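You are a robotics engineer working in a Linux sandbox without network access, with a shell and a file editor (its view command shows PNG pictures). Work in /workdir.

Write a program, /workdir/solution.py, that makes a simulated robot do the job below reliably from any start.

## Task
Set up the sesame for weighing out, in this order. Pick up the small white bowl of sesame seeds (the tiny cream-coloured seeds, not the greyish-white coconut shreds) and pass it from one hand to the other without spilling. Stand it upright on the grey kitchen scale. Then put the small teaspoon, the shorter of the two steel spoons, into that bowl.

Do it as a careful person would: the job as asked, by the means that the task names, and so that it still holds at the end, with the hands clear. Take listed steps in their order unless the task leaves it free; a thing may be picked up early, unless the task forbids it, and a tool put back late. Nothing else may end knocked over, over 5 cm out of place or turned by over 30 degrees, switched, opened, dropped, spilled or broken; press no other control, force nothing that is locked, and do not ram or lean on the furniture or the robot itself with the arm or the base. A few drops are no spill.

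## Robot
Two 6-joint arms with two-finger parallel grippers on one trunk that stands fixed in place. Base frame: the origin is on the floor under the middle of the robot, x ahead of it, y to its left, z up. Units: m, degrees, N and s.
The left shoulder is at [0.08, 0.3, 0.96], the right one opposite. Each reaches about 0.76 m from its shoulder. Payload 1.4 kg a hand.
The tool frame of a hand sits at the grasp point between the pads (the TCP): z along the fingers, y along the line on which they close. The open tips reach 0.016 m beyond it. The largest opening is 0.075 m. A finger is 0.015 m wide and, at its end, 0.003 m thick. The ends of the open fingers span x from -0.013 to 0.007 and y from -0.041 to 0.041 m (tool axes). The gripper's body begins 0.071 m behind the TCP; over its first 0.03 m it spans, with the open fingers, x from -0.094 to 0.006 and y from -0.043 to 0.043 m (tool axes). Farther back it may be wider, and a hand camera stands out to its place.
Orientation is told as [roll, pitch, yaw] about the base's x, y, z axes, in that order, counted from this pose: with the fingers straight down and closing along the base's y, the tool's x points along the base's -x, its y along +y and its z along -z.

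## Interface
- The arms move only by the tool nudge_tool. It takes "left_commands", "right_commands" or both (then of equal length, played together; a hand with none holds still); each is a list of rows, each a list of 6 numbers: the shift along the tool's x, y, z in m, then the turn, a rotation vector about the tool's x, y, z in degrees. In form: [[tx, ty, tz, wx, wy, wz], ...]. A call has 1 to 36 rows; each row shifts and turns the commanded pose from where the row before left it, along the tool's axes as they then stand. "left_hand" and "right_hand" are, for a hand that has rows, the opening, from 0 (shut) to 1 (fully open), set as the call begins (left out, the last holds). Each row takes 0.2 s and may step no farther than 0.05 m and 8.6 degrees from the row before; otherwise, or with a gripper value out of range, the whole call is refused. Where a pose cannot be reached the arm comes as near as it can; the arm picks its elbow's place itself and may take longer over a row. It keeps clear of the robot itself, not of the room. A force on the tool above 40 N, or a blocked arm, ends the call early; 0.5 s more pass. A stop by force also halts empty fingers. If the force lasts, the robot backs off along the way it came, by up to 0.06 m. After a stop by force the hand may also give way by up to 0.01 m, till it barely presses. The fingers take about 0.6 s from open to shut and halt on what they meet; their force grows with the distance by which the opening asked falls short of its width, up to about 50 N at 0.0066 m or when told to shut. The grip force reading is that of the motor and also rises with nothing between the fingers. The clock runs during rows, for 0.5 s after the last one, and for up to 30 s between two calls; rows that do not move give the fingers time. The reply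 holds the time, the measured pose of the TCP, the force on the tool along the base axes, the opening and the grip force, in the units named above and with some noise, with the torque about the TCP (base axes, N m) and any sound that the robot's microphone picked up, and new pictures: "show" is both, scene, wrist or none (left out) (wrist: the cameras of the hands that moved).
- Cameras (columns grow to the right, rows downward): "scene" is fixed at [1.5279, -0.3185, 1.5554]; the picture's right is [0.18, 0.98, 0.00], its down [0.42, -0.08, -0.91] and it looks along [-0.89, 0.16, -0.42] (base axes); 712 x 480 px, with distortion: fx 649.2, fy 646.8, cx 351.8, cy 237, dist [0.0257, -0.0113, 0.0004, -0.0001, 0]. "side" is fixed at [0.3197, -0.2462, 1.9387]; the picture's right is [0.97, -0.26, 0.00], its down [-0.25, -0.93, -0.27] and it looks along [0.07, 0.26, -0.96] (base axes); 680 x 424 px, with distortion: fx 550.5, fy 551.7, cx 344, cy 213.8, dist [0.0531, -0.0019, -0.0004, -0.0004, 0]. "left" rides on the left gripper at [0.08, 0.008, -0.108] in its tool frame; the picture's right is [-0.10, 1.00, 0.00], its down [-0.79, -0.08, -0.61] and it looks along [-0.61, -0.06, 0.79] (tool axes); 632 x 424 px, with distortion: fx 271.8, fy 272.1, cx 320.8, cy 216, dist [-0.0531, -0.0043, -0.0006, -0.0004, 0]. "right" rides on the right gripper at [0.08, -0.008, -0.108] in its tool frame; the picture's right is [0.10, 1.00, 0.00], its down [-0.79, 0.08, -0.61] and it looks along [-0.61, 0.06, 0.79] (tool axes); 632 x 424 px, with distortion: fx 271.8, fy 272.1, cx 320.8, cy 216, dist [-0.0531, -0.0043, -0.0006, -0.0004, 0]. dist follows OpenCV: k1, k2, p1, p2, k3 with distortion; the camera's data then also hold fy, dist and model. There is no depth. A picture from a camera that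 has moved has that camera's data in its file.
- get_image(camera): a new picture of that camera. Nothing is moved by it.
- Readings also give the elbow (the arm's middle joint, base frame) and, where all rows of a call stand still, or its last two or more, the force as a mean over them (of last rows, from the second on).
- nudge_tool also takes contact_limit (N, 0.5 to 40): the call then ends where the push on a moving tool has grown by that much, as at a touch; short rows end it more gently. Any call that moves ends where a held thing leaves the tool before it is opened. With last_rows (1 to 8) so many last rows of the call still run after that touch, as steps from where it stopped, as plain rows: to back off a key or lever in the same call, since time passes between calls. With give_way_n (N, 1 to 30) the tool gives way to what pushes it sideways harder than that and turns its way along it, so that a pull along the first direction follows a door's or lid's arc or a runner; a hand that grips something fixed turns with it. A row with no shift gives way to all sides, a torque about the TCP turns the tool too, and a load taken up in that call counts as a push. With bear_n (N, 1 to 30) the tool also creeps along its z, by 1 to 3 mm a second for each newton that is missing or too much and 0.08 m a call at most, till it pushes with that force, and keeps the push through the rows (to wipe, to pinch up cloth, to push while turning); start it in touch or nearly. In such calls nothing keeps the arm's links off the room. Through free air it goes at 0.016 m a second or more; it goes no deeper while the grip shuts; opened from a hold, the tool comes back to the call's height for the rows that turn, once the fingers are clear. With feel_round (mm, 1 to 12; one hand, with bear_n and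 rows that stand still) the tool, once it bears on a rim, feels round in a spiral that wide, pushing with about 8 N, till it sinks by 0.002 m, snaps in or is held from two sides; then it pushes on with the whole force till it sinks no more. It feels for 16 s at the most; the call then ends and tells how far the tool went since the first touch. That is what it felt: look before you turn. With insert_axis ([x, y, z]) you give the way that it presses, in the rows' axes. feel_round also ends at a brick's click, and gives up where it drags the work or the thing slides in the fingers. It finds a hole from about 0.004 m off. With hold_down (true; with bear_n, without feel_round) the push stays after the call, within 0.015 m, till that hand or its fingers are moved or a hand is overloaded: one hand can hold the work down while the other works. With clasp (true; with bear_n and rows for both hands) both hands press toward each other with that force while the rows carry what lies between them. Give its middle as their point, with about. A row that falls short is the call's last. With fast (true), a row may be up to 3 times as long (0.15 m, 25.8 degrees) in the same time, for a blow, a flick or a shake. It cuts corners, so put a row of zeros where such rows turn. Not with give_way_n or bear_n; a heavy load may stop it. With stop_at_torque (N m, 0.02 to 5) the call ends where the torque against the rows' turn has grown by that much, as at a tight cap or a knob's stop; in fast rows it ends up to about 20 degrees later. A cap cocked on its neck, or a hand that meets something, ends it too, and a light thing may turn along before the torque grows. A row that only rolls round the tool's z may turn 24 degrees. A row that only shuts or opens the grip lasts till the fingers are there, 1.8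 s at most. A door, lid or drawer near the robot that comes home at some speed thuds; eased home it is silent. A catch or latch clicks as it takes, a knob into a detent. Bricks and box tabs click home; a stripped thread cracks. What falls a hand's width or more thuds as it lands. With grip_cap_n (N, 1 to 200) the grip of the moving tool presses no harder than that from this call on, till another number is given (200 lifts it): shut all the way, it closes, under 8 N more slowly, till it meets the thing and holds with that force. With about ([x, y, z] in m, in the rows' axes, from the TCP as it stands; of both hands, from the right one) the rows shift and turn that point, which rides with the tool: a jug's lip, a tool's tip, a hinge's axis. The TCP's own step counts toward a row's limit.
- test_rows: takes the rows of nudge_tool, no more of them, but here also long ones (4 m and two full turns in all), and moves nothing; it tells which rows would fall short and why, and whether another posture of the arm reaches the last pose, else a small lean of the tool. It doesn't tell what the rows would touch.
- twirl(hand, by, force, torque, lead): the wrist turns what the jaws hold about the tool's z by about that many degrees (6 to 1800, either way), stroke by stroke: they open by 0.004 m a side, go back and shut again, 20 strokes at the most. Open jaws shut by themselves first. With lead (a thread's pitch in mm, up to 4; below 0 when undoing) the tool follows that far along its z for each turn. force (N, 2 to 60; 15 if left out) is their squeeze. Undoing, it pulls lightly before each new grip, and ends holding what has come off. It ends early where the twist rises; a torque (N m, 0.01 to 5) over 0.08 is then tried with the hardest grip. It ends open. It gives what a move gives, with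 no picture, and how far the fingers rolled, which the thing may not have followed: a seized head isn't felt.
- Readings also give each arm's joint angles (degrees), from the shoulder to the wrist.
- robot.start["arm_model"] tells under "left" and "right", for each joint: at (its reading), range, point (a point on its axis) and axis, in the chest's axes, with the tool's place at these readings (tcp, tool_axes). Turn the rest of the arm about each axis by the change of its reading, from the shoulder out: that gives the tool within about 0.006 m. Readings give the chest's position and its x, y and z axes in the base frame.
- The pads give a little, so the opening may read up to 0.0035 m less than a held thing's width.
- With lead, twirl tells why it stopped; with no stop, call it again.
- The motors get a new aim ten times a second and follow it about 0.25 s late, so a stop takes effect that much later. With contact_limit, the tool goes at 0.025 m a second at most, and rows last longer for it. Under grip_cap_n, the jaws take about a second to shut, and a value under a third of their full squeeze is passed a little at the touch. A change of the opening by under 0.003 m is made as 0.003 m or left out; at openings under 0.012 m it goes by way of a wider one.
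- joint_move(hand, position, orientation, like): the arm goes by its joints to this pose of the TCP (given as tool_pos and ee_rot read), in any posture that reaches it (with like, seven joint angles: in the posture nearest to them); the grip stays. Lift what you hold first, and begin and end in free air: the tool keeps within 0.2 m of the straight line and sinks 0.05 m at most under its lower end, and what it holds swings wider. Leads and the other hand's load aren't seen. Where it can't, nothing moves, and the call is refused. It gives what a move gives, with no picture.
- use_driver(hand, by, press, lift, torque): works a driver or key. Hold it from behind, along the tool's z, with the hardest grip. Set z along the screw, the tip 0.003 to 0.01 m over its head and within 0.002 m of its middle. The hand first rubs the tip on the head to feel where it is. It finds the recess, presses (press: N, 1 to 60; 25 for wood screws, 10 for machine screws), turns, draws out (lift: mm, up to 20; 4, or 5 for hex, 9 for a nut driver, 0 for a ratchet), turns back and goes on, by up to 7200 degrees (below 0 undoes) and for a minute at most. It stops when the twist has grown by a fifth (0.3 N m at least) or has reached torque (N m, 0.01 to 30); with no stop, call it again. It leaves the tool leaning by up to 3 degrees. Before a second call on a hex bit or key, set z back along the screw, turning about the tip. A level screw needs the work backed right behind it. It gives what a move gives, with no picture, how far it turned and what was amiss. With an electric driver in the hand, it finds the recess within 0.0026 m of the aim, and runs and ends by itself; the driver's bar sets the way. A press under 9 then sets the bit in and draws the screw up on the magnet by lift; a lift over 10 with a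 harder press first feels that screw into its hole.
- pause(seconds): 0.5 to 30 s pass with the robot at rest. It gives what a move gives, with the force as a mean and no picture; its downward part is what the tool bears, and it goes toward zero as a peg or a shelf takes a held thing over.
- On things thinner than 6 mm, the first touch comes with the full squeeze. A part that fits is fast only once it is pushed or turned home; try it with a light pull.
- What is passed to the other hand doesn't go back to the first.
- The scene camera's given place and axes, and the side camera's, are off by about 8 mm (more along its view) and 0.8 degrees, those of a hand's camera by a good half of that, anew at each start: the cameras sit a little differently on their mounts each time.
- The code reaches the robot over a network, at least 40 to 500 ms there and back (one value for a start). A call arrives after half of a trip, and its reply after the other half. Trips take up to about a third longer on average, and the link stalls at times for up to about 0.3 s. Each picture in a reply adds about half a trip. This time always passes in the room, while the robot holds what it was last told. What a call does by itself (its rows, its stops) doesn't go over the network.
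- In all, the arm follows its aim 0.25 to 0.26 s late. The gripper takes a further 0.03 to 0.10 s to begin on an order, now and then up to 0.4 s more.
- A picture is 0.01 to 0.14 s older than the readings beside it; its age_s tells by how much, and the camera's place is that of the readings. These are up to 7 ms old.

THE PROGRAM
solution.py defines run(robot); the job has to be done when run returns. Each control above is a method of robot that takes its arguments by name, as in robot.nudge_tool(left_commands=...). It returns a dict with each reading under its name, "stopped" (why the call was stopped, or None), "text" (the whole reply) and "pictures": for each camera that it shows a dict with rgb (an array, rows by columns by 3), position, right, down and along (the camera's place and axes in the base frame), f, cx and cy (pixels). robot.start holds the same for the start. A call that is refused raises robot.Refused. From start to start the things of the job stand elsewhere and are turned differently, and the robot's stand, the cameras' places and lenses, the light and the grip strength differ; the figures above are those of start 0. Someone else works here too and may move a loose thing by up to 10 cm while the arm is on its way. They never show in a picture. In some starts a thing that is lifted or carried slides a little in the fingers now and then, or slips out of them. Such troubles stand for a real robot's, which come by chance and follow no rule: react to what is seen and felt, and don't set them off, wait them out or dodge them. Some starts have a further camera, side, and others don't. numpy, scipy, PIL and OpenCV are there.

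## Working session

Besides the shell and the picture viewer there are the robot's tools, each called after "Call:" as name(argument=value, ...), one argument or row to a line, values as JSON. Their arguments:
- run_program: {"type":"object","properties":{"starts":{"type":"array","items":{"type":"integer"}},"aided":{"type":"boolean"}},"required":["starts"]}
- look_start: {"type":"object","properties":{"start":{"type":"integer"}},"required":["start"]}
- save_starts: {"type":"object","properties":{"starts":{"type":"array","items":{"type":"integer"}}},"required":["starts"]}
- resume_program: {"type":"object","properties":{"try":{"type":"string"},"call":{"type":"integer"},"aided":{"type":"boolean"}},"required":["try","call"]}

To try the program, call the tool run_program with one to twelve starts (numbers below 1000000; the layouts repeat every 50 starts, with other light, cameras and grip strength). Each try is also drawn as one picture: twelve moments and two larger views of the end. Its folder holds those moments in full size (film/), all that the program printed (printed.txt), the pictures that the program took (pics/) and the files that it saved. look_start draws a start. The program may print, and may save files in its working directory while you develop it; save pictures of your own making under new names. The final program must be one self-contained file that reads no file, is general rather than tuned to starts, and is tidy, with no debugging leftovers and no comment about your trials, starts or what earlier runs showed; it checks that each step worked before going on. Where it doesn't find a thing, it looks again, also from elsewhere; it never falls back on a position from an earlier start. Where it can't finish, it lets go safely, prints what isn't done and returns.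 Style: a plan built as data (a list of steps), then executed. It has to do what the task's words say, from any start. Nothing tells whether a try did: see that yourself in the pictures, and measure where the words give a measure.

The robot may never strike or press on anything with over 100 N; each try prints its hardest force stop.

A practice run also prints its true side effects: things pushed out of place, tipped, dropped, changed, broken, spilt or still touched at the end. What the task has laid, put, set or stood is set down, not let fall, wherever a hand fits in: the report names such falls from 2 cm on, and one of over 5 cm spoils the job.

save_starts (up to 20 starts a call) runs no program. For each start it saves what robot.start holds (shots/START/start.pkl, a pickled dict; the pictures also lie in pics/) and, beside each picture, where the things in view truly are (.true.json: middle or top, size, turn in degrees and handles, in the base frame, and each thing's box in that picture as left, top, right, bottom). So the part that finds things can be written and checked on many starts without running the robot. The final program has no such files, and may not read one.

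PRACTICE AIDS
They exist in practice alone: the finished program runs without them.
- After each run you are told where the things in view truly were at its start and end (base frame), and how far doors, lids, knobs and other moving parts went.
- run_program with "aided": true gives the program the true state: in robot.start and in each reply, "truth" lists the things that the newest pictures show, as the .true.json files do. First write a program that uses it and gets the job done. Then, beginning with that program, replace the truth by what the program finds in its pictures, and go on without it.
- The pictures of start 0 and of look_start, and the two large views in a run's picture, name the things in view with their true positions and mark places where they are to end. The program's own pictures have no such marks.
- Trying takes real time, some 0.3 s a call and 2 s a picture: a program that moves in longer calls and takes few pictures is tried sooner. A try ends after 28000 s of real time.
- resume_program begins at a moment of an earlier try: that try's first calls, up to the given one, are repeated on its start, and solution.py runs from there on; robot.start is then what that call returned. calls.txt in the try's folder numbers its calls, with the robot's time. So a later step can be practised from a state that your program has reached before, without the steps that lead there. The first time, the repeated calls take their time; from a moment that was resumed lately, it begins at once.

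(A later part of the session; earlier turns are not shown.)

Call:
run_program(
  starts=[0,1,2,3,4,8,9,10],
  aided=true,
)

```text
start 0: the program ran to its end; ended at 95 s after 50 calls; force stops 0; side effects: none; picture: runs/007_start0/film.png
truly, at the start (base frame, m): sesame bowl middle [0.637, 0.064, 0.925], turned -90.0 degrees; kitchen scale middle [0.408, -0.19, 0.909], turned -155.0 degrees; teaspoon middle [0.47, 0.172, 0.907], turned 142.0 degrees; walnut piece middle [0.604, 0.186, 0.93], turned -79.0 degrees; walnut piece middle [0.624, 0.204, 0.929], turned -87.0 degrees; walnut half middle [0.614, 0.169, 0.93], turned -99.0 degrees; walnut piece middle [0.632, 0.219, 0.932], turned -64.0 degrees; kitchen scale tare button middle [0.322, -0.135, 0.919], slid to -0.0 (shut 0.0, open 0.002); walnut half middle [0.627, 0.183, 0.933], turned -91.0 degrees; walnut piece middle [0.642, 0.216, 0.925], turned -88.0 degrees; walnut piece middle [0.643, 0.206, 0.927], turned -65.0 degrees; walnut piece middle [0.622, 0.149, 0.927], turned -66.0 degrees; walnut half middle [0.637, 0.16, 0.932], turned -99.0 degrees; walnut bowl middle [0.644, 0.179, 0.925], turned -90.0 degrees; walnut piece middle [0.649, 0.182, 0.929], turned -97.0 degrees; walnut piece middle [0.632, 0.144, 0.926], turned -89.0 degrees
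truly, at the end (base frame, m): sesame bowl middle [0.637, 0.064, 0.925], turned -90.0 degrees; kitchen scale middle [0.408, -0.19, 0.909], turned -155.0 degrees; teaspoon middle [0.47, 0.172, 0.907], turned 142.0 degrees; kitchen scale tare button middle [0.322, -0.135, 0.919], slid to -0.0 (shut 0.0, open 0.002); hob power key middle [0.634, -0.41, 0.906], slid to -0.0 (shut 0.0, open 0.002); hob minus key middle [0.634, -0.45, 0.906], slid to -0.0 (shut 0.0, open 0.002); hob plus key middle [0.634, -0.49, 0.906], slid to -0.0 (shut 0.0, open 0.002); walnut piece middle [0.604, 0.186, 0.93], turned -79.0 degrees; walnut piece middle [0.632, 0.219, 0.932], turned -64.0 degrees; walnut piece middle [0.624, 0.204, 0.929], turned -87.0 degrees; walnut half middle [0.627, 0.183, 0.933], turned -91.0 degrees; walnut piece middle [0.642, 0.216, 0.925], turned -88.0 degrees; walnut half middle [0.614, 0.169, 0.93], turned -99.0 degrees; hob one zone key middle [0.634, -0.55, 0.906], slid to -0.0 (shut 0.0, open 0.002); walnut piece middle [0.643, 0.206, 0.927], turned -65.0 degrees; walnut piece middle [0.662, 0.215, 0.928], turned -44.0 degrees
truly, parts that move: kitchen scale tare button slides from 0 (shut) to 2 (open) mm: -0 at the start, -0 to -0 on the way, -0 at the end; hob power key slides from 0 (shut) to 2 (open) mm: -0 at the start, -0 to -0 on the way, -0 at the end; hob plus key slides from 0 (shut) to 2 (open) mm: -0 at the start, -0 to -0 on the way, -0 at the end; hob one zone key slides from 0 (shut) to 2 (open) mm: -0 at the start, -0 to -0 on the way, -0 at the end; hob minus key slides from 0 (shut) to 2 (open) mm: -0 at the start, -0 to -0 on the way, -0 at the end
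left [ 0.01 -0.01 -0.46  0.17 -0.2   0.  ] [ 0.01 -0.05 -0.39  0.14 -0.2   0.  ]
left [-0.1  -0.43  0.35 -0.57 -0.39 -0.04] [-0.12 -0.43  0.32 -0.55 -0.39 -0.05]
left [ 0.11 -0.65  0.71 -0.05  0.09 -0.06] [ 0.1  -0.66  0.69 -0.03  0.09 -0.07]
left [-0.13  0.06  0.27 -0.15  0.03 -0.09] [-0.12  0.03  0.32 -0.17  0.03 -0.08]
left [-0.14 -0.16 -0.01 -0.15  0.03 -0.06] [-0.14 -0.26  0.14 -0.3   0.   -0.04]
[22] g left t=39.9 p=[0.4659 0.0959 1.0407] err=[-1.2  0.6  1.1] [-0.2 -0.5  0.1] q=[18. 24. 67. 67. 80. 74.] F=[5.2, -1.0, 1.4] o=0.075 g=0.0
[26] s left t=45.2 p=[0.466  0.0961 1.0429] err=[-1.3  0.4 -1.1] [ 0.2  0.5 -0.1] q=[18. 23. 68. 66. 80. 75.] F=[-0.1, -0.5, -1.2] o=0.075 g=0.0
[27] g left t=47.8 p=[0.446  0.1051 1.033 ] err=[ 0.   1.  -0.1] [ 0.   0.  -0.1] q=[17. 17. 78. 62. 80. 74.] F=[4.0, -1.4, 1.7] o=0.075 g=0.1
[28] s left t=49.1 p=[0.4453 0.1056 1.0333] err=[ 0.7  0.5 -0.4] [ 0.   0.  -0.1] q=[17. 17. 78. 62. 80. 74.] F=[3.5, -0.9, 2.3] o=0.075 g=0.1
right [ 0.06  0.46 -1.19  0.54 -0.07 -0.46] [ 0.06  0.46 -1.19  0.54 -0.07 -0.46]
right [ 0.01 -0.33 -0.2  -0.15 -0.05 -0.26] [-0.01 -0.38 -0.15 -0.21 -0.08 -0.21]
right [ 0.13  0.15 -0.16  0.19 -0.01 -0.09] [ 0.11  0.12 -0.09  0.16 -0.02 -0.1 ]
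right [-0.01 -0.02  0.17 -0.07  0.02 -0.15] [-0.03 -0.    0.09  0.   -0.03 -0.25]
right [-0.08 -0.16 -0.39 -0.12  0.12 -0.11] [-0.08 -0.16 -0.39 -0.12  0.12 -0.11]
[46] g right t=84.7 p=[ 0.4647 -0.0774  1.0383] err=[-0.6  0.8  1.9] [ 0.  -0.4 -0. ] q=[20. 25. 66. 67. 81. 77.] F=[4.9, 0.9, 3.0] o=0.075 g=0.1
[49] s right t=88.6 p=[ 0.4641 -0.0767  1.0399] err=[-0.   0.1  0.3] [ 0.1 -0.   0.2] q=[20. 25. 66. 67. 81. 77.] F=[4.1, 1.7, 1.1] o=0.075 g=0.0
[50] g right t=90.8 p=[ 0.4438 -0.0673  1.0303] err=[ 0.3  0.6 -0.4] [ 0.1 -0.2  0.2] q=[23. 20. 74. 63. 82. 80.] F=[8.7, 2.8, 3.0] o=0.075 g=0.0
[50] s right t=90.8 p=[ 0.4438 -0.0673  1.0303] err=[ 0.3  0.6 -0.4] [ 0.1 -0.2  0.2] q=[23. 20. 74. 63. 82. 80.] F=[8.7, 2.8, 3.0] o=0.075 g=0.0

start 1: the program ran to its end; ended at 105 s after 50 calls; force stops 0; side effects: none; picture: runs/007_start1/film.png
truly, at the start (base frame, m): sesame bowl middle [0.637, 0.064, 0.925], turned -90.0 degrees; kitchen scale middle [0.389, -0.147, 0.909], turned -86.0 degrees; teaspoon middle [0.353, 0.138, 0.907], turned -84.0 degrees; kitchen scale tare button middle [0.307, -0.208, 0.919], slid to -0.0 (shut 0.0, open 0.002); walnut piece middle [0.604, 0.186, 0.93], turned -79.0 degrees; walnut piece middle [0.624, 0.204, 0.929], turned -87.0 degrees; walnut half middle [0.614, 0.169, 0.93], turned -99.0 degrees; walnut piece middle [0.632, 0.219, 0.932], turned -64.0 degrees; walnut half middle [0.62, 0.186, 0.922], turned 44.0 degrees; walnut half middle [0.627, 0.183, 0.933], turned -91.0 degrees; walnut piece middle [0.642, 0.216, 0.925], turned -88.0 degrees; walnut piece middle [0.643, 0.206, 0.927], turned -65.0 degrees; walnut piece middle [0.622, 0.149, 0.927], turned -66.0 degrees; walnut half middle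 [0.637, 0.16, 0.932], turned -99.0 degrees; walnut bowl middle [0.644, 0.179, 0.925], turned -90.0 degrees; walnut piece middle [0.649, 0.182, 0.929], turned -97.0 degrees
truly, at the end (base frame, m): sesame bowl middle [0.637, 0.064, 0.925], turned -90.0 degrees; kitchen scale middle [0.389, -0.147, 0.909], turned -86.0 degrees; teaspoon middle [0.353, 0.138, 0.907], turned -84.0 degrees; kitchen scale tare button middle [0.307, -0.208, 0.919], slid to -0.0 (shut 0.0, open 0.002); hob power key middle [0.634, -0.41, 0.906], slid to -0.0 (shut 0.0, open 0.002); hob minus key middle [0.634, -0.45, 0.906], slid to -0.0 (shut 0.0, open 0.002); hob plus key middle [0.634, -0.49, 0.906], slid to -0.0 (shut 0.0, open 0.002); walnut piece middle [0.604, 0.186, 0.93], turned -79.0 degrees; walnut piece middle [0.632, 0.219, 0.932], turned -64.0 degrees; walnut piece middle [0.624, 0.204, 0.929], turned -87.0 degrees; walnut half middle [0.627, 0.183, 0.933], turned -91.0 degrees; walnut piece middle [0.642, 0.216, 0.925], turned -88.0 degrees; walnut half middle [0.62, 0.186, 0.922], turned 44.0 degrees; walnut half middle [0.614, 0.169, 0.93], turned -99.0 degrees; walnut piece middle [0.643, 0.206, 0.927], turned -65.0 degrees; hob one zone key middle [0.634, -0.55, 0.906], slid to -0.0 (shut 0.0, open 0.002)
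truly, parts that move: kitchen scale tare button slides from 0 (shut) to 2 (open) mm: -0 at the start, -0 to -0 on the way, -0 at the end; hob power key slides from 0 (shut) to 2 (open) mm: -0 at the start, -0 to -0 on the way, -0 at the end; hob minus key slides from 0 (shut) to 2 (open) mm: -0 at the start, -0 to -0 on the way, -0 at the end; hob plus key slides from 0 (shut) to 2 (open) mm: -0 at the start, -0 to -0 on the way, -0 at the end; hob one zone key slides from 0 (shut) to 2 (open) mm: -0 at the start, -0 to -0 on the way, -0 at the end
left [ 0.27  0.61 -0.88  0.08  0.38 -0.2 ] [ 0.27  0.59 -0.86  0.08  0.38 -0.2 ]
left [ 0.17 -0.24  0.01 -0.27  0.07  0.  ] [ 0.14 -0.22 -0.04 -0.24  0.06 -0.02]
left [-0.05 -0.09 -0.23  0.09 -0.02 -0.25] [-0.05 -0.11 -0.19  0.06 -0.02 -0.25]
left [-0.13 -0.25  0.01  0.42  0.07 -0.  ] [-0.12 -0.25  0.03  0.39  0.08  0.01]
left [-0.04 -0.14 -0.33 -0.17  0.36  0.15] [-0.   -0.16 -0.35 -0.14  0.37  0.19]
[22] g left t=44.5 p=[0.463  0.0966 1.0376] err=[0.8 0.2 2.5] [-0.1 -0.7  0. ] q=[18. 24. 68. 67. 79. 74.] F=[4.3, -1.9, 2.9] o=0.0749 g=0.1
[26] s left t=50.5 p=[0.4639 0.0964 1.0381] err=[-0.1  0.4  2. ] [-0.3 -0.2 -0.2] q=[18. 23. 68. 66. 80. 75.] F=[-8.5, 2.9, -4.2] o=0.0749 g=0.1
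[27] g left t=53.1 p=[0.4443 0.1055 1.0268] err=[-0.4  0.9  1.3] [-0.2 -0.4 -0.2] q=[17. 18. 78. 62. 80. 74.] F=[4.6, -2.5, 1.5] o=0.0749 g=0.0
[29] s left t=56.1 p=[0.4436 0.1065 1.0281] err=[ 0.3 -0.1 -0. ] [-0.1  0.1  0.2] q=[17. 17. 79. 62. 80. 74.] F=[3.7, -2.0, 1.3] o=0.0749 g=0.1
right [ 0.08  0.13 -0.35  0.02  0.19 -0.01] [ 0.08  0.13 -0.35  0.02  0.19 -0.01]
right [-0.15 -0.14 -0.26  0.   -0.3  -0.08] [-0.19 -0.2  -0.18 -0.09 -0.39 -0.12]
right [-0.05  0.16 -0.35 -0.06 -0.   -0.07] [-0.07  0.13 -0.28 -0.09 -0.01 -0.08]
right [ 0.02 -0.28  0.86 -0.2   0.18  0.09] [ 0.06 -0.24  0.78 -0.16  0.2   0.12]
right [ 0.08 -0.19 -0.13  0.23  0.23  0.2 ] [ 0.08 -0.19 -0.13  0.23  0.23  0.2 ]
[47] g right t=95.3 p=[ 0.4672 -0.0793  1.0389] err=[-0.9  2.   2.6] [-0.2 -0.6  0.1] q=[20. 25. 66. 66. 80. 77.] F=[5.5, 1.2, 1.7] o=0.0749 g=0.0
[49] s right t=98.3 p=[ 0.4668 -0.0773  1.0416] err=[-0.5  0.  -0.1] [0.1 0.1 0.2] q=[20. 25. 66. 66. 81. 77.] F=[4.2, 0.9, 2.0] o=0.0749 g=0.0
[50] g right t=100.7 p=[ 0.4468 -0.0682  1.0317] err=[-0.   0.9 -0.1] [ 0.1 -0.2  0.1] q=[22. 20. 74. 62. 82. 79.] F=[4.9, 1.1, 2.0] o=0.0749 g=0.1
[50] s right t=100.7 p=[ 0.4468 -0.0682  1.0317] err=[-0.   0.9 -0.1] [ 0.1 -0.2  0.1] q=[22. 20. 74. 62. 82. 79.] F=[4.9, 1.1, 2.0] o=0.0749 g=0.1

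start 2: the program ran to its end; ended at 101 s after 52 calls; force stops 0; side effects: none; picture: runs/007_start2/film.png
truly, at the start (base frame, m): sesame bowl middle [0.687, -0.086, 0.925], turned -90.0 degrees; kitchen scale middle [0.445, -0.339, 0.909], turned 179.0 degrees; teaspoon middle [0.572, -0.033, 0.907], turned -104.0 degrees; top left island unit drawer middle [0.602, 0.55, 0.779], slid to 0.0 (shut 0.0, open 0.475); middle island cupboard door middle [0.404, -0.05, 0.51], turned to 0.0 degrees (shut 0.0, open 108.0); walnut piece middle [0.654, 0.036, 0.93], turned -79.0 degrees; walnut piece middle [0.674, 0.054, 0.929], turned -87.0 degrees; walnut piece middle [0.682, 0.069, 0.932], turned -64.0 degrees; walnut piece middle [0.672, -0.001, 0.927], turned -66.0 degrees
truly, at the end (base frame, m): sesame bowl middle [0.687, -0.086, 0.925], turned -90.0 degrees; kitchen scale middle [0.445, -0.339, 0.909], turned 179.0 degrees; teaspoon middle [0.572, -0.033, 0.907], turned -104.0 degrees; kitchen scale tare button middle [0.392, -0.252, 0.919], slid to -0.0 (shut 0.0, open 0.002); hob power key middle [0.684, -0.56, 0.906], slid to -0.0 (shut 0.0, open 0.002); hob minus key middle [0.684, -0.6, 0.906], slid to -0.0 (shut 0.0, open 0.002); top left island unit drawer middle [0.602, 0.55, 0.779], slid to 0.0 (shut 0.0, open 0.475)
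truly, parts that move: top left island unit drawer slides from 0 (shut) to 475 (open) mm: 0 at the start, 0 to 0 on the way, 0 at the end; middle island cupboard door turns from 0 (shut) to 108 (open) degrees: 0 at the start, 0 to 0 on the way, 0 at the end; hob power key slides from 0 (shut) to 2 (open) mm: -0 at the start, -0 to -0 on the way, -0 at the end; hob minus key slides from 0 (shut) to 2 (open) mm: -0 at the start, -0 to -0 on the way, -0 at the end; kitchen scale tare button slides from 0 (shut) to 2 (open) mm: -0 at the start, -0 to -0 on the way, -0 at the end
left [ 0.18 -0.16  0.08  0.19  0.08 -0.36] [ 0.18 -0.2   0.14  0.16  0.08 -0.36]
left [ 0.12 -0.25 -0.66  0.4   0.05 -0.03] [ 0.12 -0.24 -0.7   0.43  0.05 -0.03]
left [ 0.21 -0.09  0.1   0.09  0.11  0.05] [ 0.2  -0.11  0.13  0.08  0.11  0.04]
left [-0.11  0.32 -0.15  0.25 -0.21  0.  ] [-0.09  0.33 -0.18  0.26 -0.21  0.01]
left [-0.06 -0.01 -0.35 -0.08  0.08 -0.09] [-0.06 -0.01 -0.35 -0.08  0.08 -0.09]
[22] g left t=42.8 p=[0.4641 0.0968 1.0377] err=[0.  0.1 3.7] [-0.2 -0.5  0.2] q=[18. 23. 68. 66. 80. 74.] F=[5.3, -2.1, 3.2] o=0.0749 g=0.1
[24] s left t=45.5 p=[0.464  0.0968 1.0415] err=[ 0.1  0.1 -0.1] [ 0.2 -0.1 -0.2] q=[18. 23. 68. 66. 80. 75.] F=[5.1, -1.7, 1.7] o=0.0749 g=0.1
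[25] g left t=47.9 p=[0.4429 0.1072 1.0309] err=[ 1.1 -0.4  0.6] [-0.1  0.2 -0. ] q=[17. 17. 79. 62. 80. 74.] F=[7.9, -2.5, 2.6] o=0.0749 g=0.0
[29] s left t=53.3 p=[0.4437 0.1069 1.0312] err=[ 0.3 -0.1  0.3] [ 0.  -0.3  0. ] q=[17. 17. 78. 62. 79. 74.] F=[1.6, -0.9, 1.5] o=0.0749 g=0.1
right [ 0.31 -0.01 -0.37  0.08  0.    0.01] [ 0.29  0.1  -0.53  0.23 -0.01 -0.01]
right [ 0.03 -0.69 -0.13 -0.09 -0.18 -0.03] [ 0.02 -0.69 -0.16 -0.07 -0.19 -0.04]
right [-0.08  0.32 -0.53  0.13 -0.07  0.12] [-0.09  0.31 -0.48  0.09 -0.13  0.02]
right [-0.14  0.13 -0.1   0.15 -0.02 -0.18] [-0.12  0.12 -0.08  0.14 -0.01 -0.16]
right [-0.07 -0.16 -0.17 -0.43  0.09 -0.08] [-0.06 -0.16 -0.14 -0.45  0.1  -0.07]
[47] g right t=89.3 p=[ 0.4635 -0.0793  1.0387] err=[-0.   1.9  2.2] [ 0.3 -0.4  0.3] q=[20. 25. 66. 67. 81. 77.] F=[5.6, 0.8, 2.6] o=0.0749 g=0.0
[49] s right t=92.0 p=[ 0.4636 -0.0773  1.0408] err=[-0.1 -0.1  0.1] [-0.   0.2  0. ] q=[20. 25. 66. 67. 81. 77.] F=[-0.9, -0.8, -2.1] o=0.0749 g=0.2
[50] g right t=94.3 p=[ 0.4433 -0.0685  1.0292] err=[0.3 1.2 1.6] [ 0.3 -0.3  0.2] q=[23. 20. 75. 62. 82. 79.] F=[4.6, 1.4, 2.4] o=0.0749 g=0.1
[52] s right t=97.0 p=[ 0.4442 -0.0668  1.0314] err=[-0.6 -0.5 -0.6] [-0.2  0.4  0.1] q=[23. 20. 75. 62. 82. 80.] F=[2.3, -0.4, -0.2] o=0.0749 g=0.3

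start 3: the program ran to its end; ended at 115 s after 54 calls; force stops 0; side effects: none; picture: runs/007_start3/film.png
truly, at the start (base frame, m): sesame bowl middle [0.687, -0.036, 0.925], turned -90.0 degrees; kitchen scale middle [0.441, -0.205, 0.909], turned -90.0 degrees; teaspoon middle [0.486, 0.118, 0.907], turned -82.0 degrees; kitchen scale tare button middle [0.355, -0.259, 0.919], slid to -0.0 (shut 0.0, open 0.002); right island unit drawer middle [0.602, -0.6, 0.779], slid to 0.0 (shut 0.0, open 0.475); walnut piece middle [0.654, 0.086, 0.93], turned -79.0 degrees; walnut piece middle [0.66, 0.087, 0.926], turned -87.0 degrees; hob power key middle [0.684, -0.51, 0.906], slid to -0.0 (shut 0.0, open 0.002); walnut piece middle [0.674, 0.104, 0.929], turned -87.0 degrees; walnut piece middle [0.682, 0.119, 0.932], turned -64.0 degrees; walnut half middle [0.664, 0.069, 0.93], turned -99.0 degrees; walnut piece middle [0.692, 0.116, 0.925], turned -88.0 degrees; walnut half middle [0.677, 0.083, 0.933], turned -91.0 degrees; hob minus key middle [0.684, -0.55, 0.906], slid to -0.0 (shut 0.0, open 0.002); walnut piece middle [0.693, 0.106, 0.927], turned -65.0 degrees; top left island unit drawer middle [0.602, 0.6, 0.779], slid to 0.0 (shut 0.0, open 0.475)
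truly, at the end (base frame, m): sesame bowl middle [0.687, -0.036, 0.925], turned -90.0 degrees; kitchen scale middle [0.441, -0.205, 0.909], turned -90.0 degrees; teaspoon middle [0.486, 0.118, 0.907], turned -82.0 degrees; kitchen scale tare button middle [0.355, -0.259, 0.919], slid to -0.0 (shut 0.0, open 0.002); hob power key middle [0.684, -0.51, 0.906], slid to -0.0 (shut 0.0, open 0.002)
truly, parts that move: kitchen scale tare button slides from 0 (shut) to 2 (open) mm: -0 at the start, -0 to -0 on the way, -0 at the end; right island unit drawer slides from 0 (shut) to 475 (open) mm: 0 at the start, 0 to 0 on the way, 0 at the end; hob power key slides from 0 (shut) to 2 (open) mm: -0 at the start, -0 to -0 on the way, -0 at the end; hob minus key slides from 0 (shut) to 2 (open) mm: -0 at the start, -0 to -0 on the way, -0 at the end; top left island unit drawer slides from 0 (shut) to 475 (open) mm: 0 at the start, 0 to 0 on the way, 0 at the end; hob plus key slides from 0 (shut) to 2 (open) mm: -0 at the start, -0 to -0 on the way, -0 at the end
left [ 0.01 -0.36  0.39 -0.33 -0.04  0.1 ] [ 0.01 -0.38  0.42 -0.33 -0.04  0.1 ]
left [ 0.15 -0.29  0.23 -0.23  0.09 -0.03] [ 0.14 -0.27  0.2  -0.23  0.09 -0.04]
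left [ 0.14  0.18 -0.18  0.11  0.08 -0.01] [ 0.14  0.18 -0.18  0.11  0.08 -0.01]
left [-0.04  0.07 -0.04 -0.1  -0.01  0.2 ] [-0.01 -0.08  0.21 -0.3   0.03  0.23]
left [-0.06  0.28 -0.88  0.36  0.08  0.24] [-0.06  0.3  -0.92  0.39  0.04  0.15]
[22] g left t=46.8 p=[0.4629 0.0961 1.039 ] err=[1.2 1.  2. ] [-0.2 -0.3  0.3] q=[18. 23. 69. 66. 80. 74.] F=[4.9, -3.0, 2.9] o=0.075 g=0.0
[24] s left t=49.8 p=[0.464  0.0967 1.041 ] err=[0.1 0.4 0. ] [ 0.2 -0.1 -0.1] q=[18. 23. 69. 66. 80. 75.] F=[1.7, 0.0, -1.1] o=0.075 g=0.1
[25] g left t=52.4 p=[0.4431 0.1066 1.0304] err=[0.9 0.1 0.6] [-0.1  0.1 -0. ] q=[17. 17. 79. 61. 80. 74.] F=[8.0, -3.0, 3.7] o=0.075 g=0.2
[29] s left t=58.6 p=[0.4444 0.1067 1.0321] err=[-0.4  0.  -1.1] [-0.  -0.   0.1] q=[17. 17. 78. 62. 79. 74.] F=[-3.9, 0.7, -2.6] o=0.075 g=0.0
right [-0.02  0.02 -0.22  0.34  0.14 -0.61] [-0.02  0.01 -0.22  0.33  0.19 -0.53]
right [ 0.24 -0.75  0.24 -0.25  0.11 -0.02] [ 0.24 -0.72  0.18 -0.22  0.11 -0.03]
right [ 0.13  0.03 -0.25  0.26  0.16 -0.12] [ 0.12  0.01 -0.22  0.25  0.15 -0.13]
right [-0.09 -0.03  0.1  -0.    0.12  0.05] [-0.09 -0.07  0.19 -0.05  0.13  0.05]
right [ 0.11  0.02 -0.58  0.04  0.32  0.22] [ 0.11  0.02 -0.58  0.04  0.32  0.22]
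[47] g right t=98.5 p=[ 0.4636 -0.0788  1.0379] err=[0.7 0.6 2.6] [ 0.1 -0.5  0.3] q=[20. 25. 66. 67. 81. 77.] F=[5.7, 1.6, 2.2] o=0.075 g=0.0
[51] s right t=104.7 p=[ 0.4639 -0.0784  1.0416] err=[ 0.4  0.2 -1.1] [0.2 0.1 0.2] q=[20. 24. 66. 67. 81. 77.] F=[-3.1, -1.3, -2.0] o=0.075 g=0.1
[52] g right t=107.2 p=[ 0.4443 -0.0696  1.0291] err=[-0.4  1.2  2.5] [-0.  -0.5  0.3] q=[22. 20. 75. 62. 82. 79.] F=[4.5, 1.5, 2.5] o=0.075 g=0.0
[54] s right t=110.2 p=[ 0.4438 -0.0684  1.0313] err=[0.1 0.  0.3] [-0.  -0.1  0.1] q=[23. 20. 75. 62. 82. 79.] F=[2.6, 1.0, -0.5] o=0.075 g=0.2

start 4: the program ran to its end; ended at 105 s after 49 calls; force stops 0; side effects: none; picture: runs/007_start4/film.png
truly, at the start (base frame, m): sesame bowl middle [0.687, 0.114, 0.925], turned -90.0 degrees; kitchen scale middle [0.456, -0.065, 0.909], turned -40.0 degrees; teaspoon middle [0.486, 0.236, 0.907], turned -156.0 degrees; kitchen scale tare button middle [0.443, -0.166, 0.919], slid to -0.0 (shut 0.0, open 0.002); right island unit drawer middle [0.602, -0.45, 0.779], slid to 0.0 (shut 0.0, open 0.475); walnut piece middle [0.654, 0.236, 0.93], turned -79.0 degrees; walnut half middle [0.664, 0.219, 0.93], turned -99.0 degrees; walnut piece middle [0.674, 0.254, 0.929], turned -87.0 degrees; walnut half middle [0.677, 0.233, 0.933], turned -91.0 degrees; walnut piece middle [0.682, 0.269, 0.932], turned -64.0 degrees; walnut piece middle [0.672, 0.199, 0.927], turned -66.0 degrees; hob power key middle [0.684, -0.36, 0.906], slid to -0.0 (shut 0.0, open 0.002); walnut piece middle [0.693, 0.256, 0.927], turned -65.0 degrees; walnut piece middle [0.692, 0.266, 0.925], turned -88.0 degrees; walnut piece middle [0.682, 0.194, 0.926], turned -89.0 degrees; walnut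 half middle [0.687, 0.21, 0.932], turned -99.0 degrees
truly, at the end (base frame, m): sesame bowl middle [0.687, 0.114, 0.925], turned -90.0 degrees; kitchen scale middle [0.456, -0.065, 0.909], turned -40.0 degrees; teaspoon middle [0.486, 0.236, 0.907], turned -156.0 degrees; kitchen scale tare button middle [0.443, -0.166, 0.919], slid to -0.0 (shut 0.0, open 0.002); walnut piece middle [0.654, 0.236, 0.93], turned -79.0 degrees; walnut piece middle [0.674, 0.254, 0.929], turned -87.0 degrees; walnut piece middle [0.682, 0.269, 0.932], turned -64.0 degrees; hob minus key middle [0.684, -0.4, 0.906], slid to -0.0 (shut 0.0, open 0.002); hob power key middle [0.684, -0.36, 0.906], slid to -0.0 (shut 0.0, open 0.002); walnut half middle [0.664, 0.219, 0.93], turned -99.0 degrees; hob plus key middle [0.684, -0.44, 0.906], slid to -0.0 (shut 0.0, open 0.002); walnut half middle [0.677, 0.233, 0.933], turned -91.0 degrees; walnut piece middle [0.692, 0.266, 0.925], turned -88.0 degrees; walnut piece middle [0.693, 0.256, 0.927], turned -65.0 degrees; hob one zone key middle [0.684, -0.5, 0.906], slid to -0.0 (shut 0.0, open 0.002); walnut piece middle [0.672, 0.199, 0.927], turned -66.0 degrees
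truly, parts that move: kitchen scale tare button slides from 0 (shut) to 2 (open) mm: -0 at the start, -0 to -0 on the way, -0 at the end; right island unit drawer slides from 0 (shut) to 475 (open) mm: 0 at the start, 0 to 0 on the way, 0 at the end; hob power key slides from 0 (shut) to 2 (open) mm: -0 at the start, -0 to -0 on the way, -0 at the end; hob minus key slides from 0 (shut) to 2 (open) mm: -0 at the start, -0 to -0 on the way, -0 at the end; hob plus key slides from 0 (shut) to 2 (open) mm: -0 at the start, -0 to -0 on the way, -0 at the end; hob one zone key slides from 0 (shut) to 2 (open) mm: -0 at the start, -0 to -0 on the way, -0 at the end; hob two zone key slides from 0 (shut) to 2 (open) mm: -0 at the start, -0 to -0 on the way, -0 at the end
left [ 0.16  0.11 -0.32  0.21  0.33  0.05] [ 0.16  0.11 -0.32  0.21  0.33  0.05]
left [ 0.18 -0.09  0.06 -0.02  0.27  0.23] [ 0.14 -0.16  0.17 -0.13  0.18  0.18]
left [-0.02 -0.13  0.06  0.15  0.27 -0.07] [-0.02 -0.13  0.06  0.15  0.27 -0.07]
left [-0.14  0.44 -0.42  0.46  0.12  0.02] [-0.14  0.44 -0.42  0.46  0.12  0.02]
left [-0.14  0.4  -1.13  0.46  0.22  0.08] [-0.14  0.4  -1.13  0.46  0.22  0.08]
[22] g left t=45.8 p=[0.4629 0.0962 1.0395] err=[0.3 0.2 1.5] [-0.  -0.4  0.3] q=[18. 23. 68. 66. 79. 74.] F=[4.6, -1.5, 3.1] o=0.0751 g=0.0
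[26] s left t=51.7 p=[0.4631 0.0963 1.0438] err=[ 0.1  0.1 -2.8] [ 0.2  0.1 -0.2] q=[18. 23. 68. 66. 80. 75.] F=[-0.5, -0.1, 0.0] o=0.0751 g=0.1
[27] g left t=54.2 p=[0.4426 0.1062 1.0343] err=[ 0.5  0.1 -0.5] [ 0.  -0.1  0.1] q=[17. 17. 78. 62. 79. 74.] F=[4.5, -2.9, 2.0] o=0.0751 g=0.0
[27] s left t=54.2 p=[0.4426 0.1062 1.0343] err=[ 0.5  0.1 -0.5] [ 0.  -0.1  0.1] q=[17. 17. 78. 62. 79. 74.] F=[4.5, -2.9, 2.0] o=0.0751 g=0.0
right [ 0.21  0.23 -0.44  0.1   0.21  0.35] [ 0.21  0.23 -0.44  0.1   0.21  0.35]
right [ 0.27 -0.26 -0.21  0.    0.26  0.08] [ 0.25 -0.27 -0.2  -0.    0.25  0.06]
right [ 0.11  0.3  -0.53  0.12  0.09  0.01] [ 0.09  0.28 -0.51  0.12  0.08 -0.  ]
right [ 0.13  0.19 -0.24 -0.01  0.31 -0.09] [ 0.13  0.19 -0.24 -0.01  0.31 -0.09]
right [ 0.16  0.36 -0.79  0.38  0.24 -0.04] [ 0.17  0.39 -0.85  0.4   0.24 -0.04]
[45] g right t=93.3 p=[ 0.4654 -0.0799  1.04  ] err=[-0.5  1.5  2.5] [-0.1 -0.6  0.2] q=[20. 25. 66. 66. 80. 77.] F=[5.8, 0.8, 2.7] o=0.0751 g=0.0
[48] s right t=97.8 p=[ 0.4651 -0.0782  1.043 ] err=[-0.2 -0.2 -0.5] [ 0.2  0.4 -0.1] q=[20. 24. 66. 66. 81. 77.] F=[-0.3, 0.2, -1.4] o=0.0751 g=0.1
[49] g right t=100.3 p=[ 0.4445 -0.0684  1.0327] err=[0.6 0.2 0.3] [0.3 0.1 0.2] q=[23. 19. 75. 61. 82. 79.] F=[4.3, 1.0, 2.4] o=0.0751 g=0.1
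[49] s right t=100.3 p=[ 0.4445 -0.0684  1.0327] err=[0.6 0.2 0.3] [0.3 0.1 0.2] q=[23. 19. 75. 61. 82. 79.] F=[4.3, 1.0, 2.4] o=0.0751 g=0.1

start 8: the program ran to its end; ended at 92 s after 49 calls; force stops 0; side effects: none; picture: runs/007_start8/film.png
truly, at the start (base frame, m): sesame bowl middle [0.637, 0.064, 0.925], turned -90.0 degrees; kitchen scale middle [0.414, -0.187, 0.909], turned -29.0 degrees; teaspoon middle [0.487, 0.182, 0.907], turned -56.0 degrees; kitchen scale tare button middle [0.421, -0.289, 0.919], slid to -0.0 (shut 0.0, open 0.002); walnut piece middle [0.604, 0.186, 0.93], turned -79.0 degrees; walnut piece middle [0.624, 0.204, 0.929], turned -87.0 degrees; walnut half middle [0.614, 0.169, 0.93], turned -99.0 degrees; walnut piece middle [0.632, 0.219, 0.932], turned -64.0 degrees; walnut half middle [0.62, 0.186, 0.922], turned 44.0 degrees; walnut half middle [0.627, 0.183, 0.933], turned -91.0 degrees; walnut piece middle [0.642, 0.216, 0.925], turned -88.0 degrees; walnut piece middle [0.643, 0.206, 0.927], turned -65.0 degrees; walnut piece middle [0.622, 0.149, 0.927], turned -66.0 degrees; walnut half middle [0.637, 0.16, 0.932], turned -99.0 degrees; walnut bowl middle [0.644, 0.179, 0.925], turned -90.0 degrees; walnut piece middle [0.649, 0.182, 0.929], turned -97.0 degrees
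truly, at the end (base frame, m): sesame bowl middle [0.637, 0.064, 0.925], turned -90.0 degrees; kitchen scale middle [0.414, -0.187, 0.909], turned -29.0 degrees; teaspoon middle [0.487, 0.182, 0.907], turned -56.0 degrees; kitchen scale tare button middle [0.421, -0.289, 0.919], slid to -0.0 (shut 0.0, open 0.002); hob power key middle [0.634, -0.41, 0.906], slid to -0.0 (shut 0.0, open 0.002); hob minus key middle [0.634, -0.45, 0.906], slid to -0.0 (shut 0.0, open 0.002); hob plus key middle [0.634, -0.49, 0.906], slid to -0.0 (shut 0.0, open 0.002); walnut piece middle [0.604, 0.186, 0.93], turned -79.0 degrees; walnut piece middle [0.632, 0.219, 0.932], turned -64.0 degrees; walnut piece middle [0.624, 0.204, 0.929], turned -87.0 degrees; walnut half middle [0.627, 0.183, 0.933], turned -91.0 degrees; walnut piece middle [0.642, 0.216, 0.925], turned -88.0 degrees; walnut half middle [0.62, 0.186, 0.922], turned 44.0 degrees; walnut half middle [0.614, 0.169, 0.93], turned -99.0 degrees; walnut piece middle [0.643, 0.206, 0.927], turned -65.0 degrees; hob one zone key middle [0.634, -0.55, 0.906], slid to -0.0 (shut 0.0, open 0.002)
truly, parts that move: kitchen scale tare button slides from 0 (shut) to 2 (open) mm: -0 at the start, -0 to -0 on the way, -0 at the end; hob power key slides from 0 (shut) to 2 (open) mm: -0 at the start, -0 to -0 on the way, -0 at the end; hob minus key slides from 0 (shut) to 2 (open) mm: -0 at the start, -0 to -0 on the way, -0 at the end; hob plus key slides from 0 (shut) to 2 (open) mm: -0 at the start, -0 to -0 on the way, -0 at the end; hob one zone key slides from 0 (shut) to 2 (open) mm: -0 at the start, -0 to -0 on the way, -0 at the end
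left [ 0.11 -0.04 -0.16  0.31  0.1  -0.17] [ 0.09 -0.05 -0.12  0.28  0.09 -0.18]
left [ 0.06 -0.02 -0.17 -0.17 -0.11 -0.01] [ 0.01 -0.1  -0.08 -0.26 -0.21 -0.08]
left [ 0.03  0.13  0.08 -0.03 -0.01  0.08] [ 0.03  0.13  0.08 -0.03 -0.01  0.08]
left [-0.06  0.31 -0.22  0.17  0.12  0.15] [-0.04  0.3  -0.2   0.17  0.13  0.16]
left [-0.1  -0.3   0.24 -0.49  0.13 -0.15] [-0.11 -0.31  0.3  -0.52  0.13 -0.16]
[22] g left t=39.4 p=[0.4646 0.0962 1.0405] err=[-0.3  0.3  1.3] [ 0.  -0.1  0.3] q=[18. 24. 67. 67. 80. 74.] F=[5.0, -1.2, 1.3] o=0.075 g=0.1
[24] s left t=42.0 p=[0.4647 0.0963 1.041 ] err=[-0.4  0.2  0.8] [-0.1 -0.1 -0.2] q=[18. 23. 68. 67. 80. 75.] F=[4.7, -1.0, 3.8] o=0.075 g=0.2
[25] g left t=44.2 p=[0.4448 0.1066 1.031 ] err=[-0.1 -0.3 -0. ] [-0.1 -0.2  0.2] q=[17. 18. 78. 63. 80. 74.] F=[3.7, -2.5, 2.9] o=0.075 g=0.0
[25] s left t=44.2 p=[0.4448 0.1066 1.031 ] err=[-0.1 -0.3 -0. ] [-0.1 -0.2  0.2] q=[17. 18. 78. 63. 80. 74.] F=[3.7, -2.5, 2.9] o=0.075 g=0.0
right [ 0.12 -0.14 -0.05  0.    0.05 -0.25] [ 0.1  -0.14 -0.05  0.01  0.04 -0.26]
right [ 0.13 -0.24  0.2  -0.24  0.13  0.04] [ 0.18 -0.31  0.3  -0.34  0.22  0.03]
right [ 0.1  -0.13  0.01  0.18  0.07  0.29] [ 0.09 -0.14  0.04  0.17  0.07  0.28]
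right [-0.04 -0.1   0.41 -0.14  0.11  0.08] [-0.02 -0.11  0.43 -0.15  0.12  0.1 ]
right [-0.09 -0.24  0.03 -0.03  0.11  0.06] [-0.1  -0.3   0.11 -0.13  0.04 -0.02]
[43] g right t=79.1 p=[ 0.4656 -0.0776  1.039 ] err=[-0.3  1.1  2.2] [ 0.  -0.4  0.2] q=[20. 25. 66. 67. 81. 77.] F=[4.8, 2.0, 2.5] o=0.075 g=0.1
[47] s right t=84.3 p=[ 0.4661 -0.0759  1.0406] err=[-0.8 -0.6  0.6] [-0.1  0.3  0. ] q=[20. 25. 66. 66. 81. 77.] F=[3.1, 0.8, 1.2] o=0.075 g=0.1
[48] g right t=86.6 p=[ 0.4469 -0.0664  1.0291] err=[-0.8  0.5  1.5] [-0.1 -0.1 -0.1] q=[23. 20. 75. 61. 82. 79.] F=[5.7, 1.3, 2.1] o=0.075 g=0.1
[49] s right t=87.9 p=[ 0.4461 -0.066   1.0305] err=[-0.   0.1  0.1] [0.1 0.1 0.2] q=[23. 20. 75. 61. 82. 80.] F=[4.0, 0.6, 0.2] o=0.075 g=0.0

start 9: the program ran to its end; ended at 110 s after 49 calls; force stops 0; side effects: none; picture: runs/007_start9/film.png
truly, at the start (base frame, m): sesame bowl middle [0.59, -0.051, 0.925], turned -60.0 degrees; kitchen scale middle [0.547, -0.241, 0.909], turned 87.0 degrees; teaspoon middle [0.558, 0.1, 0.907], turned -43.0 degrees; kitchen scale tare button middle [0.636, -0.191, 0.919], slid to -0.0 (shut 0.0, open 0.002); walnut piece middle [0.654, 0.136, 0.93], turned -79.0 degrees; walnut piece middle [0.674, 0.154, 0.929], turned -87.0 degrees; right island unit drawer middle [0.602, -0.55, 0.779], slid to 0.0 (shut 0.0, open 0.475); walnut piece middle [0.682, 0.169, 0.932], turned -64.0 degrees; walnut half middle [0.664, 0.119, 0.93], turned -99.0 degrees; walnut half middle [0.677, 0.133, 0.933], turned -91.0 degrees; hob power key middle [0.684, -0.46, 0.906], slid to -0.0 (shut 0.0, open 0.002); walnut piece middle [0.692, 0.166, 0.925], turned -88.0 degrees; walnut piece middle [0.693, 0.156, 0.927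], turned -65.0 degrees; walnut piece middle [0.672, 0.099, 0.927], turned -66.0 degrees; walnut bowl middle [0.694, 0.129, 0.925], turned -90.0 degrees; hob minus key middle [0.684, -0.5, 0.906], slid to -0.0 (shut 0.0, open 0.002)
truly, at the end (base frame, m): sesame bowl middle [0.59, -0.051, 0.925], turned -60.0 degrees; kitchen scale middle [0.547, -0.241, 0.909], turned 87.0 degrees; teaspoon middle [0.558, 0.1, 0.907], turned -43.0 degrees; kitchen scale tare button middle [0.636, -0.191, 0.919], slid to -0.0 (shut 0.0, open 0.002); hob power key middle [0.684, -0.46, 0.906], slid to -0.0 (shut 0.0, open 0.002); hob minus key middle [0.684, -0.5, 0.906], slid to -0.0 (shut 0.0, open 0.002); hob plus key middle [0.684, -0.54, 0.906], slid to -0.0 (shut 0.0, open 0.002); walnut piece middle [0.654, 0.136, 0.93], turned -79.0 degrees; walnut piece middle [0.682, 0.169, 0.932], turned -64.0 degrees; walnut piece middle [0.674, 0.154, 0.929], turned -87.0 degrees; walnut piece middle [0.692, 0.166, 0.925], turned -88.0 degrees; walnut half middle [0.677, 0.133, 0.933], turned -91.0 degrees; walnut half middle [0.664, 0.119, 0.93], turned -99.0 degrees; walnut piece middle [0.693, 0.156, 0.927], turned -65.0 degrees; hob one zone key middle [0.684, -0.6, 0.906], slid to -0.0 (shut 0.0, open 0.002); right island unit drawer middle [0.602, -0.55, 0.779], slid to 0.0 (shut 0.0, open 0.475)
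truly, parts that move: kitchen scale tare button slides from 0 (shut) to 2 (open) mm: -0 at the start, -0 to -0 on the way, -0 at the end; right island unit drawer slides from 0 (shut) to 475 (open) mm: 0 at the start, 0 to 0 on the way, 0 at the end; hob power key slides from 0 (shut) to 2 (open) mm: -0 at the start, -0 to -0 on the way, -0 at the end; hob minus key slides from 0 (shut) to 2 (open) mm: -0 at the start, -0 to -0 on the way, -0 at the end; hob plus key slides from 0 (shut) to 2 (open) mm: -0 at the start, -0 to -0 on the way, -0 at the end; hob one zone key slides from 0 (shut) to 2 (open) mm: -0 at the start, -0 to -0 on the way, -0 at the end
left [ 0.24  0.25 -0.57  0.33  0.41 -0.31] [ 0.24  0.24 -0.53  0.3   0.41 -0.31]
left [ 0.19 -0.49 -0.25 -0.1   0.18  0.36] [ 0.19 -0.49 -0.25 -0.1   0.18  0.36]
left [ 0.15 -0.13  0.31  0.01  0.11  0.28] [ 0.12 -0.16  0.37 -0.03  0.09  0.25]
left [-0.16  0.02  0.31  0.05 -0.04 -0.13] [-0.16 -0.01  0.36  0.03 -0.03 -0.12]
left [-0.05  0.01 -0.47  0.01  0.08  0.14] [-0.05 -0.03 -0.39 -0.03  0.08  0.15]
[22] g left t=48.2 p=[0.4636 0.0971 1.0388] err=[0.6 0.1 2.1] [-0.3 -0.4  0.1] q=[18. 23. 68. 67. 80. 74.] F=[8.6, -2.7, 3.8] o=0.075 g=0.1
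[24] s left t=51.4 p=[0.4647 0.0969 1.0408] err=[-0.5  0.3  0.1] [0.2 0.2 0.1] q=[18. 23. 68. 66. 80. 74.] F=[4.0, -1.7, 2.7] o=0.075 g=0.0
[25] g left t=54.0 p=[0.4456 0.1068 1.03  ] err=[-0.9  0.1  0.8] [-0.1  0.1  0.1] q=[17. 17. 79. 61. 79. 74.] F=[4.7, -1.4, 2.5] o=0.075 g=0.0
[26] s left t=55.6 p=[0.4442 0.1072 1.0305] err=[ 0.5 -0.3  0.3] [-0.  -0.   0.1] q=[17. 17. 79. 61. 79. 74.] F=[1.1, -1.3, 0.1] o=0.075 g=0.1
right [ 0.15 -0.14  0.07  0.06  0.18  0.13] [ 0.15 -0.15  0.11  0.03  0.18  0.13]
right [-0.04 -0.08 -0.1  -0.14  0.15 -0.23] [-0.04 -0.08 -0.1  -0.14  0.15 -0.23]
right [-0.24  0.14 -0.42  0.53 -0.17 -0.13] [-0.22  0.04 -0.28  0.39 -0.12 -0.13]
right [-0.16  0.41 -0.32  0.19  0.18  0.02] [-0.2   0.41 -0.33  0.2   0.03 -0.07]
right [-0.11  0.06 -0.53 -0.01  0.19  0.14] [-0.11  0.06 -0.53 -0.01  0.19  0.14]
[44] g right t=96.7 p=[ 0.4635 -0.077   1.0388] err=[0.1 0.5 2.1] [ 0.2 -0.6 -0.1] q=[20. 25. 66. 67. 81. 77.] F=[5.8, 0.5, 2.7] o=0.075 g=0.0
[46] s right t=99.9 p=[ 0.4642 -0.0766  1.0404] err=[-0.6  0.1  0.5] [-0.1  0.3  0. ] q=[20. 24. 67. 66. 81. 77.] F=[2.5, 0.6, 0.7] o=0.075 g=0.1
[47] g right t=102.5 p=[ 0.4434 -0.0679  1.0296] err=[0.8 1.3 0.8] [ 0.1 -0.1  0.1] q=[23. 20. 76. 61. 82. 79.] F=[4.3, 0.4, 1.6] o=0.075 g=0.2
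[49] s right t=105.7 p=[ 0.4451 -0.0667  1.0303] err=[-0.9  0.1  0.1] [-0.2  0.2  0.1] q=[23. 20. 75. 61. 82. 79.] F=[-1.3, -0.1, -1.6] o=0.075 g=0.1

start 10: the program ran to its end; ended at 88 s after 48 calls; force stops 0; side effects: none; picture: runs/007_start10/film.png
truly, at the start (base frame, m): sesame bowl middle [0.687, 0.014, 0.925], turned -90.0 degrees; kitchen scale middle [0.497, -0.194, 0.909], turned 28.0 degrees; teaspoon middle [0.523, 0.128, 0.907], turned 120.0 degrees; kitchen scale tare button middle [0.586, -0.245, 0.919], slid to -0.0 (shut 0.0, open 0.002); walnut piece middle [0.654, 0.136, 0.93], turned -79.0 degrees; walnut piece middle [0.674, 0.154, 0.929], turned -87.0 degrees; right island unit drawer middle [0.602, -0.55, 0.779], slid to 0.0 (shut 0.0, open 0.475); walnut piece middle [0.682, 0.169, 0.932], turned -64.0 degrees; walnut half middle [0.664, 0.119, 0.93], turned -99.0 degrees; walnut half middle [0.677, 0.133, 0.933], turned -91.0 degrees; hob power key middle [0.684, -0.46, 0.906], slid to -0.0 (shut 0.0, open 0.002); walnut piece middle [0.692, 0.166, 0.925], turned -88.0 degrees; walnut piece middle [0.693, 0.156, 0.927], turned -65.0 degrees; walnut piece middle [0.672, 0.099, 0.927], turned -66.0 degrees; walnut bowl middle [0.694, 0.129, 0.925], turned -90.0 degrees; hob minus key middle [0.684, -0.5, 0.906], slid to -0.0 (shut 0.0, open 0.002)
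truly, at the end (base frame, m): sesame bowl middle [0.687, 0.014, 0.925], turned -90.0 degrees; kitchen scale middle [0.497, -0.194, 0.909], turned 28.0 degrees; teaspoon middle [0.523, 0.128, 0.907], turned 120.0 degrees; kitchen scale tare button middle [0.586, -0.245, 0.919], slid to -0.0 (shut 0.0, open 0.002); hob power key middle [0.684, -0.46, 0.906], slid to -0.0 (shut 0.0, open 0.002); hob minus key middle [0.684, -0.5, 0.906], slid to -0.0 (shut 0.0, open 0.002); hob plus key middle [0.684, -0.54, 0.906], slid to -0.0 (shut 0.0, open 0.002); walnut piece middle [0.654, 0.136, 0.93], turned -79.0 degrees; walnut piece middle [0.682, 0.169, 0.932], turned -64.0 degrees; walnut piece middle [0.674, 0.154, 0.929], turned -87.0 degrees; walnut piece middle [0.692, 0.166, 0.925], turned -88.0 degrees; walnut half middle [0.677, 0.133, 0.933], turned -91.0 degrees; walnut half middle [0.664, 0.119, 0.93], turned -99.0 degrees; walnut piece middle [0.693, 0.156, 0.927], turned -65.0 degrees; right island unit drawer middle [0.602, -0.55, 0.779], slid to 0.0 (shut 0.0, open 0.475); walnut piece middle [0.712, 0.165, 0.928], turned -44.0 degrees
truly, parts that move: kitchen scale tare button slides from 0 (shut) to 2 (open) mm: -0 at the start, -0 to -0 on the way, -0 at the end; right island unit drawer slides from 0 (shut) to 475 (open) mm: 0 at the start, 0 to 0 on the way, 0 at the end; hob power key slides from 0 (shut) to 2 (open) mm: -0 at the start, -0 to -0 on the way, -0 at the end; hob minus key slides from 0 (shut) to 2 (open) mm: -0 at the start, -0 to -0 on the way, -0 at the end; hob plus key slides from 0 (shut) to 2 (open) mm: -0 at the start, -0 to -0 on the way, -0 at the end; hob one zone key slides from 0 (shut) to 2 (open) mm: -0 at the start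, -0 to -0 on the way, -0 at the end
left [ 0.13 -0.08  0.23 -0.36  0.07  0.11] [ 0.13  0.03  0.07 -0.21  0.07  0.11]
left [ 0.16 -0.32 -0.08 -0.15  0.19  0.05] [ 0.16 -0.32 -0.08 -0.15  0.19  0.05]
left [-0.01  0.14 -0.16  0.27 -0.1  -0.02] [-0.01  0.16 -0.16  0.25 -0.1  -0.02]
left [-0.16  0.15  0.17 -0.21 -0.03  0.23] [-0.15  0.27 -0.05 -0.02 -0.05  0.23]
left [-0.02  0.18 -0.63 -0.05  0.27  0.09] [-0.    0.18 -0.61 -0.08  0.28  0.1 ]
[22] g left t=39.4 p=[0.4629 0.0969 1.0387] err=[0.2 0.6 2.7] [-0.3 -0.3  0.3] q=[18. 23. 68. 67. 80. 74.] F=[3.6, -1.5, 1.7] o=0.0749 g=0.0
[25] s left t=43.0 p=[0.4623 0.0977 1.041 ] err=[ 0.8 -0.2  0.4] [ 0.2 -0.2 -0.1] q=[17. 23. 69. 66. 79. 75.] F=[-3.0, -0.5, -1.4] o=0.0749 g=0.1
[26] g left t=45.4 p=[0.4416 0.1077 1.0307] err=[0.7 0.  0.3] [-0.2 -0.3  0.1] q=[17. 17. 79. 63. 79. 74.] F=[4.5, -2.2, 1.8] o=0.0749 g=0.0
[26] s left t=45.4 p=[0.4416 0.1077 1.0307] err=[0.7 0.  0.3] [-0.2 -0.3  0.1] q=[17. 17. 79. 63. 79. 74.] F=[4.5, -2.2, 1.8] o=0.0749 g=0.0
right [ 0.25 -0.   -0.48 -0.03  0.28  0.31] [ 0.23 -0.03 -0.45 -0.03  0.27  0.29]
right [ 0.45 -0.05 -0.44  0.17  0.31  0.2 ] [ 0.49 -0.12 -0.34  0.08  0.39  0.2 ]
right [ 0.03 -0.28  0.06  0.15  0.2   0.03] [ 0.02 -0.3   0.08  0.14  0.19  0.02]
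right [-0.16  0.45 -0.73  0.65 -0.03 -0.13] [-0.14  0.45 -0.76  0.68 -0.02 -0.11]
right [ 0.07  0.   -0.52 -0.08  0.18  0.47] [ 0.07  0.   -0.52 -0.08  0.18  0.47]
[44] g right t=78.3 p=[ 0.4633 -0.0794  1.0376] err=[0.4 1.3 2.6] [-0.1 -0.6  0.2] q=[20. 25. 66. 67. 80. 77.] F=[6.7, 1.3, 3.9] o=0.0749 g=0.1
[45] s right t=79.5 p=[ 0.4638 -0.0786  1.0396] err=[-0.1  0.5  0.6] [0.  0.1 0.1] q=[20. 24. 67. 66. 81. 77.] F=[2.1, 0.1, 0.2] o=0.0749 g=0.1
[46] g right t=81.7 p=[ 0.4434 -0.0703  1.0264] err=[0.4 1.7 3.2] [ 0.1 -0.5  0.2] q=[22. 20. 75. 62. 82. 79.] F=[5.4, 0.7, 2.2] o=0.0749 g=0.0
[48] s right t=84.1 p=[ 0.444  -0.0686  1.0303] err=[-0.2 -0.  -0.7] [-0.1  0.2  0. ] q=[22. 20. 75. 62. 82. 79.] F=[0.4, 0.9, -1.2] o=0.0749 g=0.0
```

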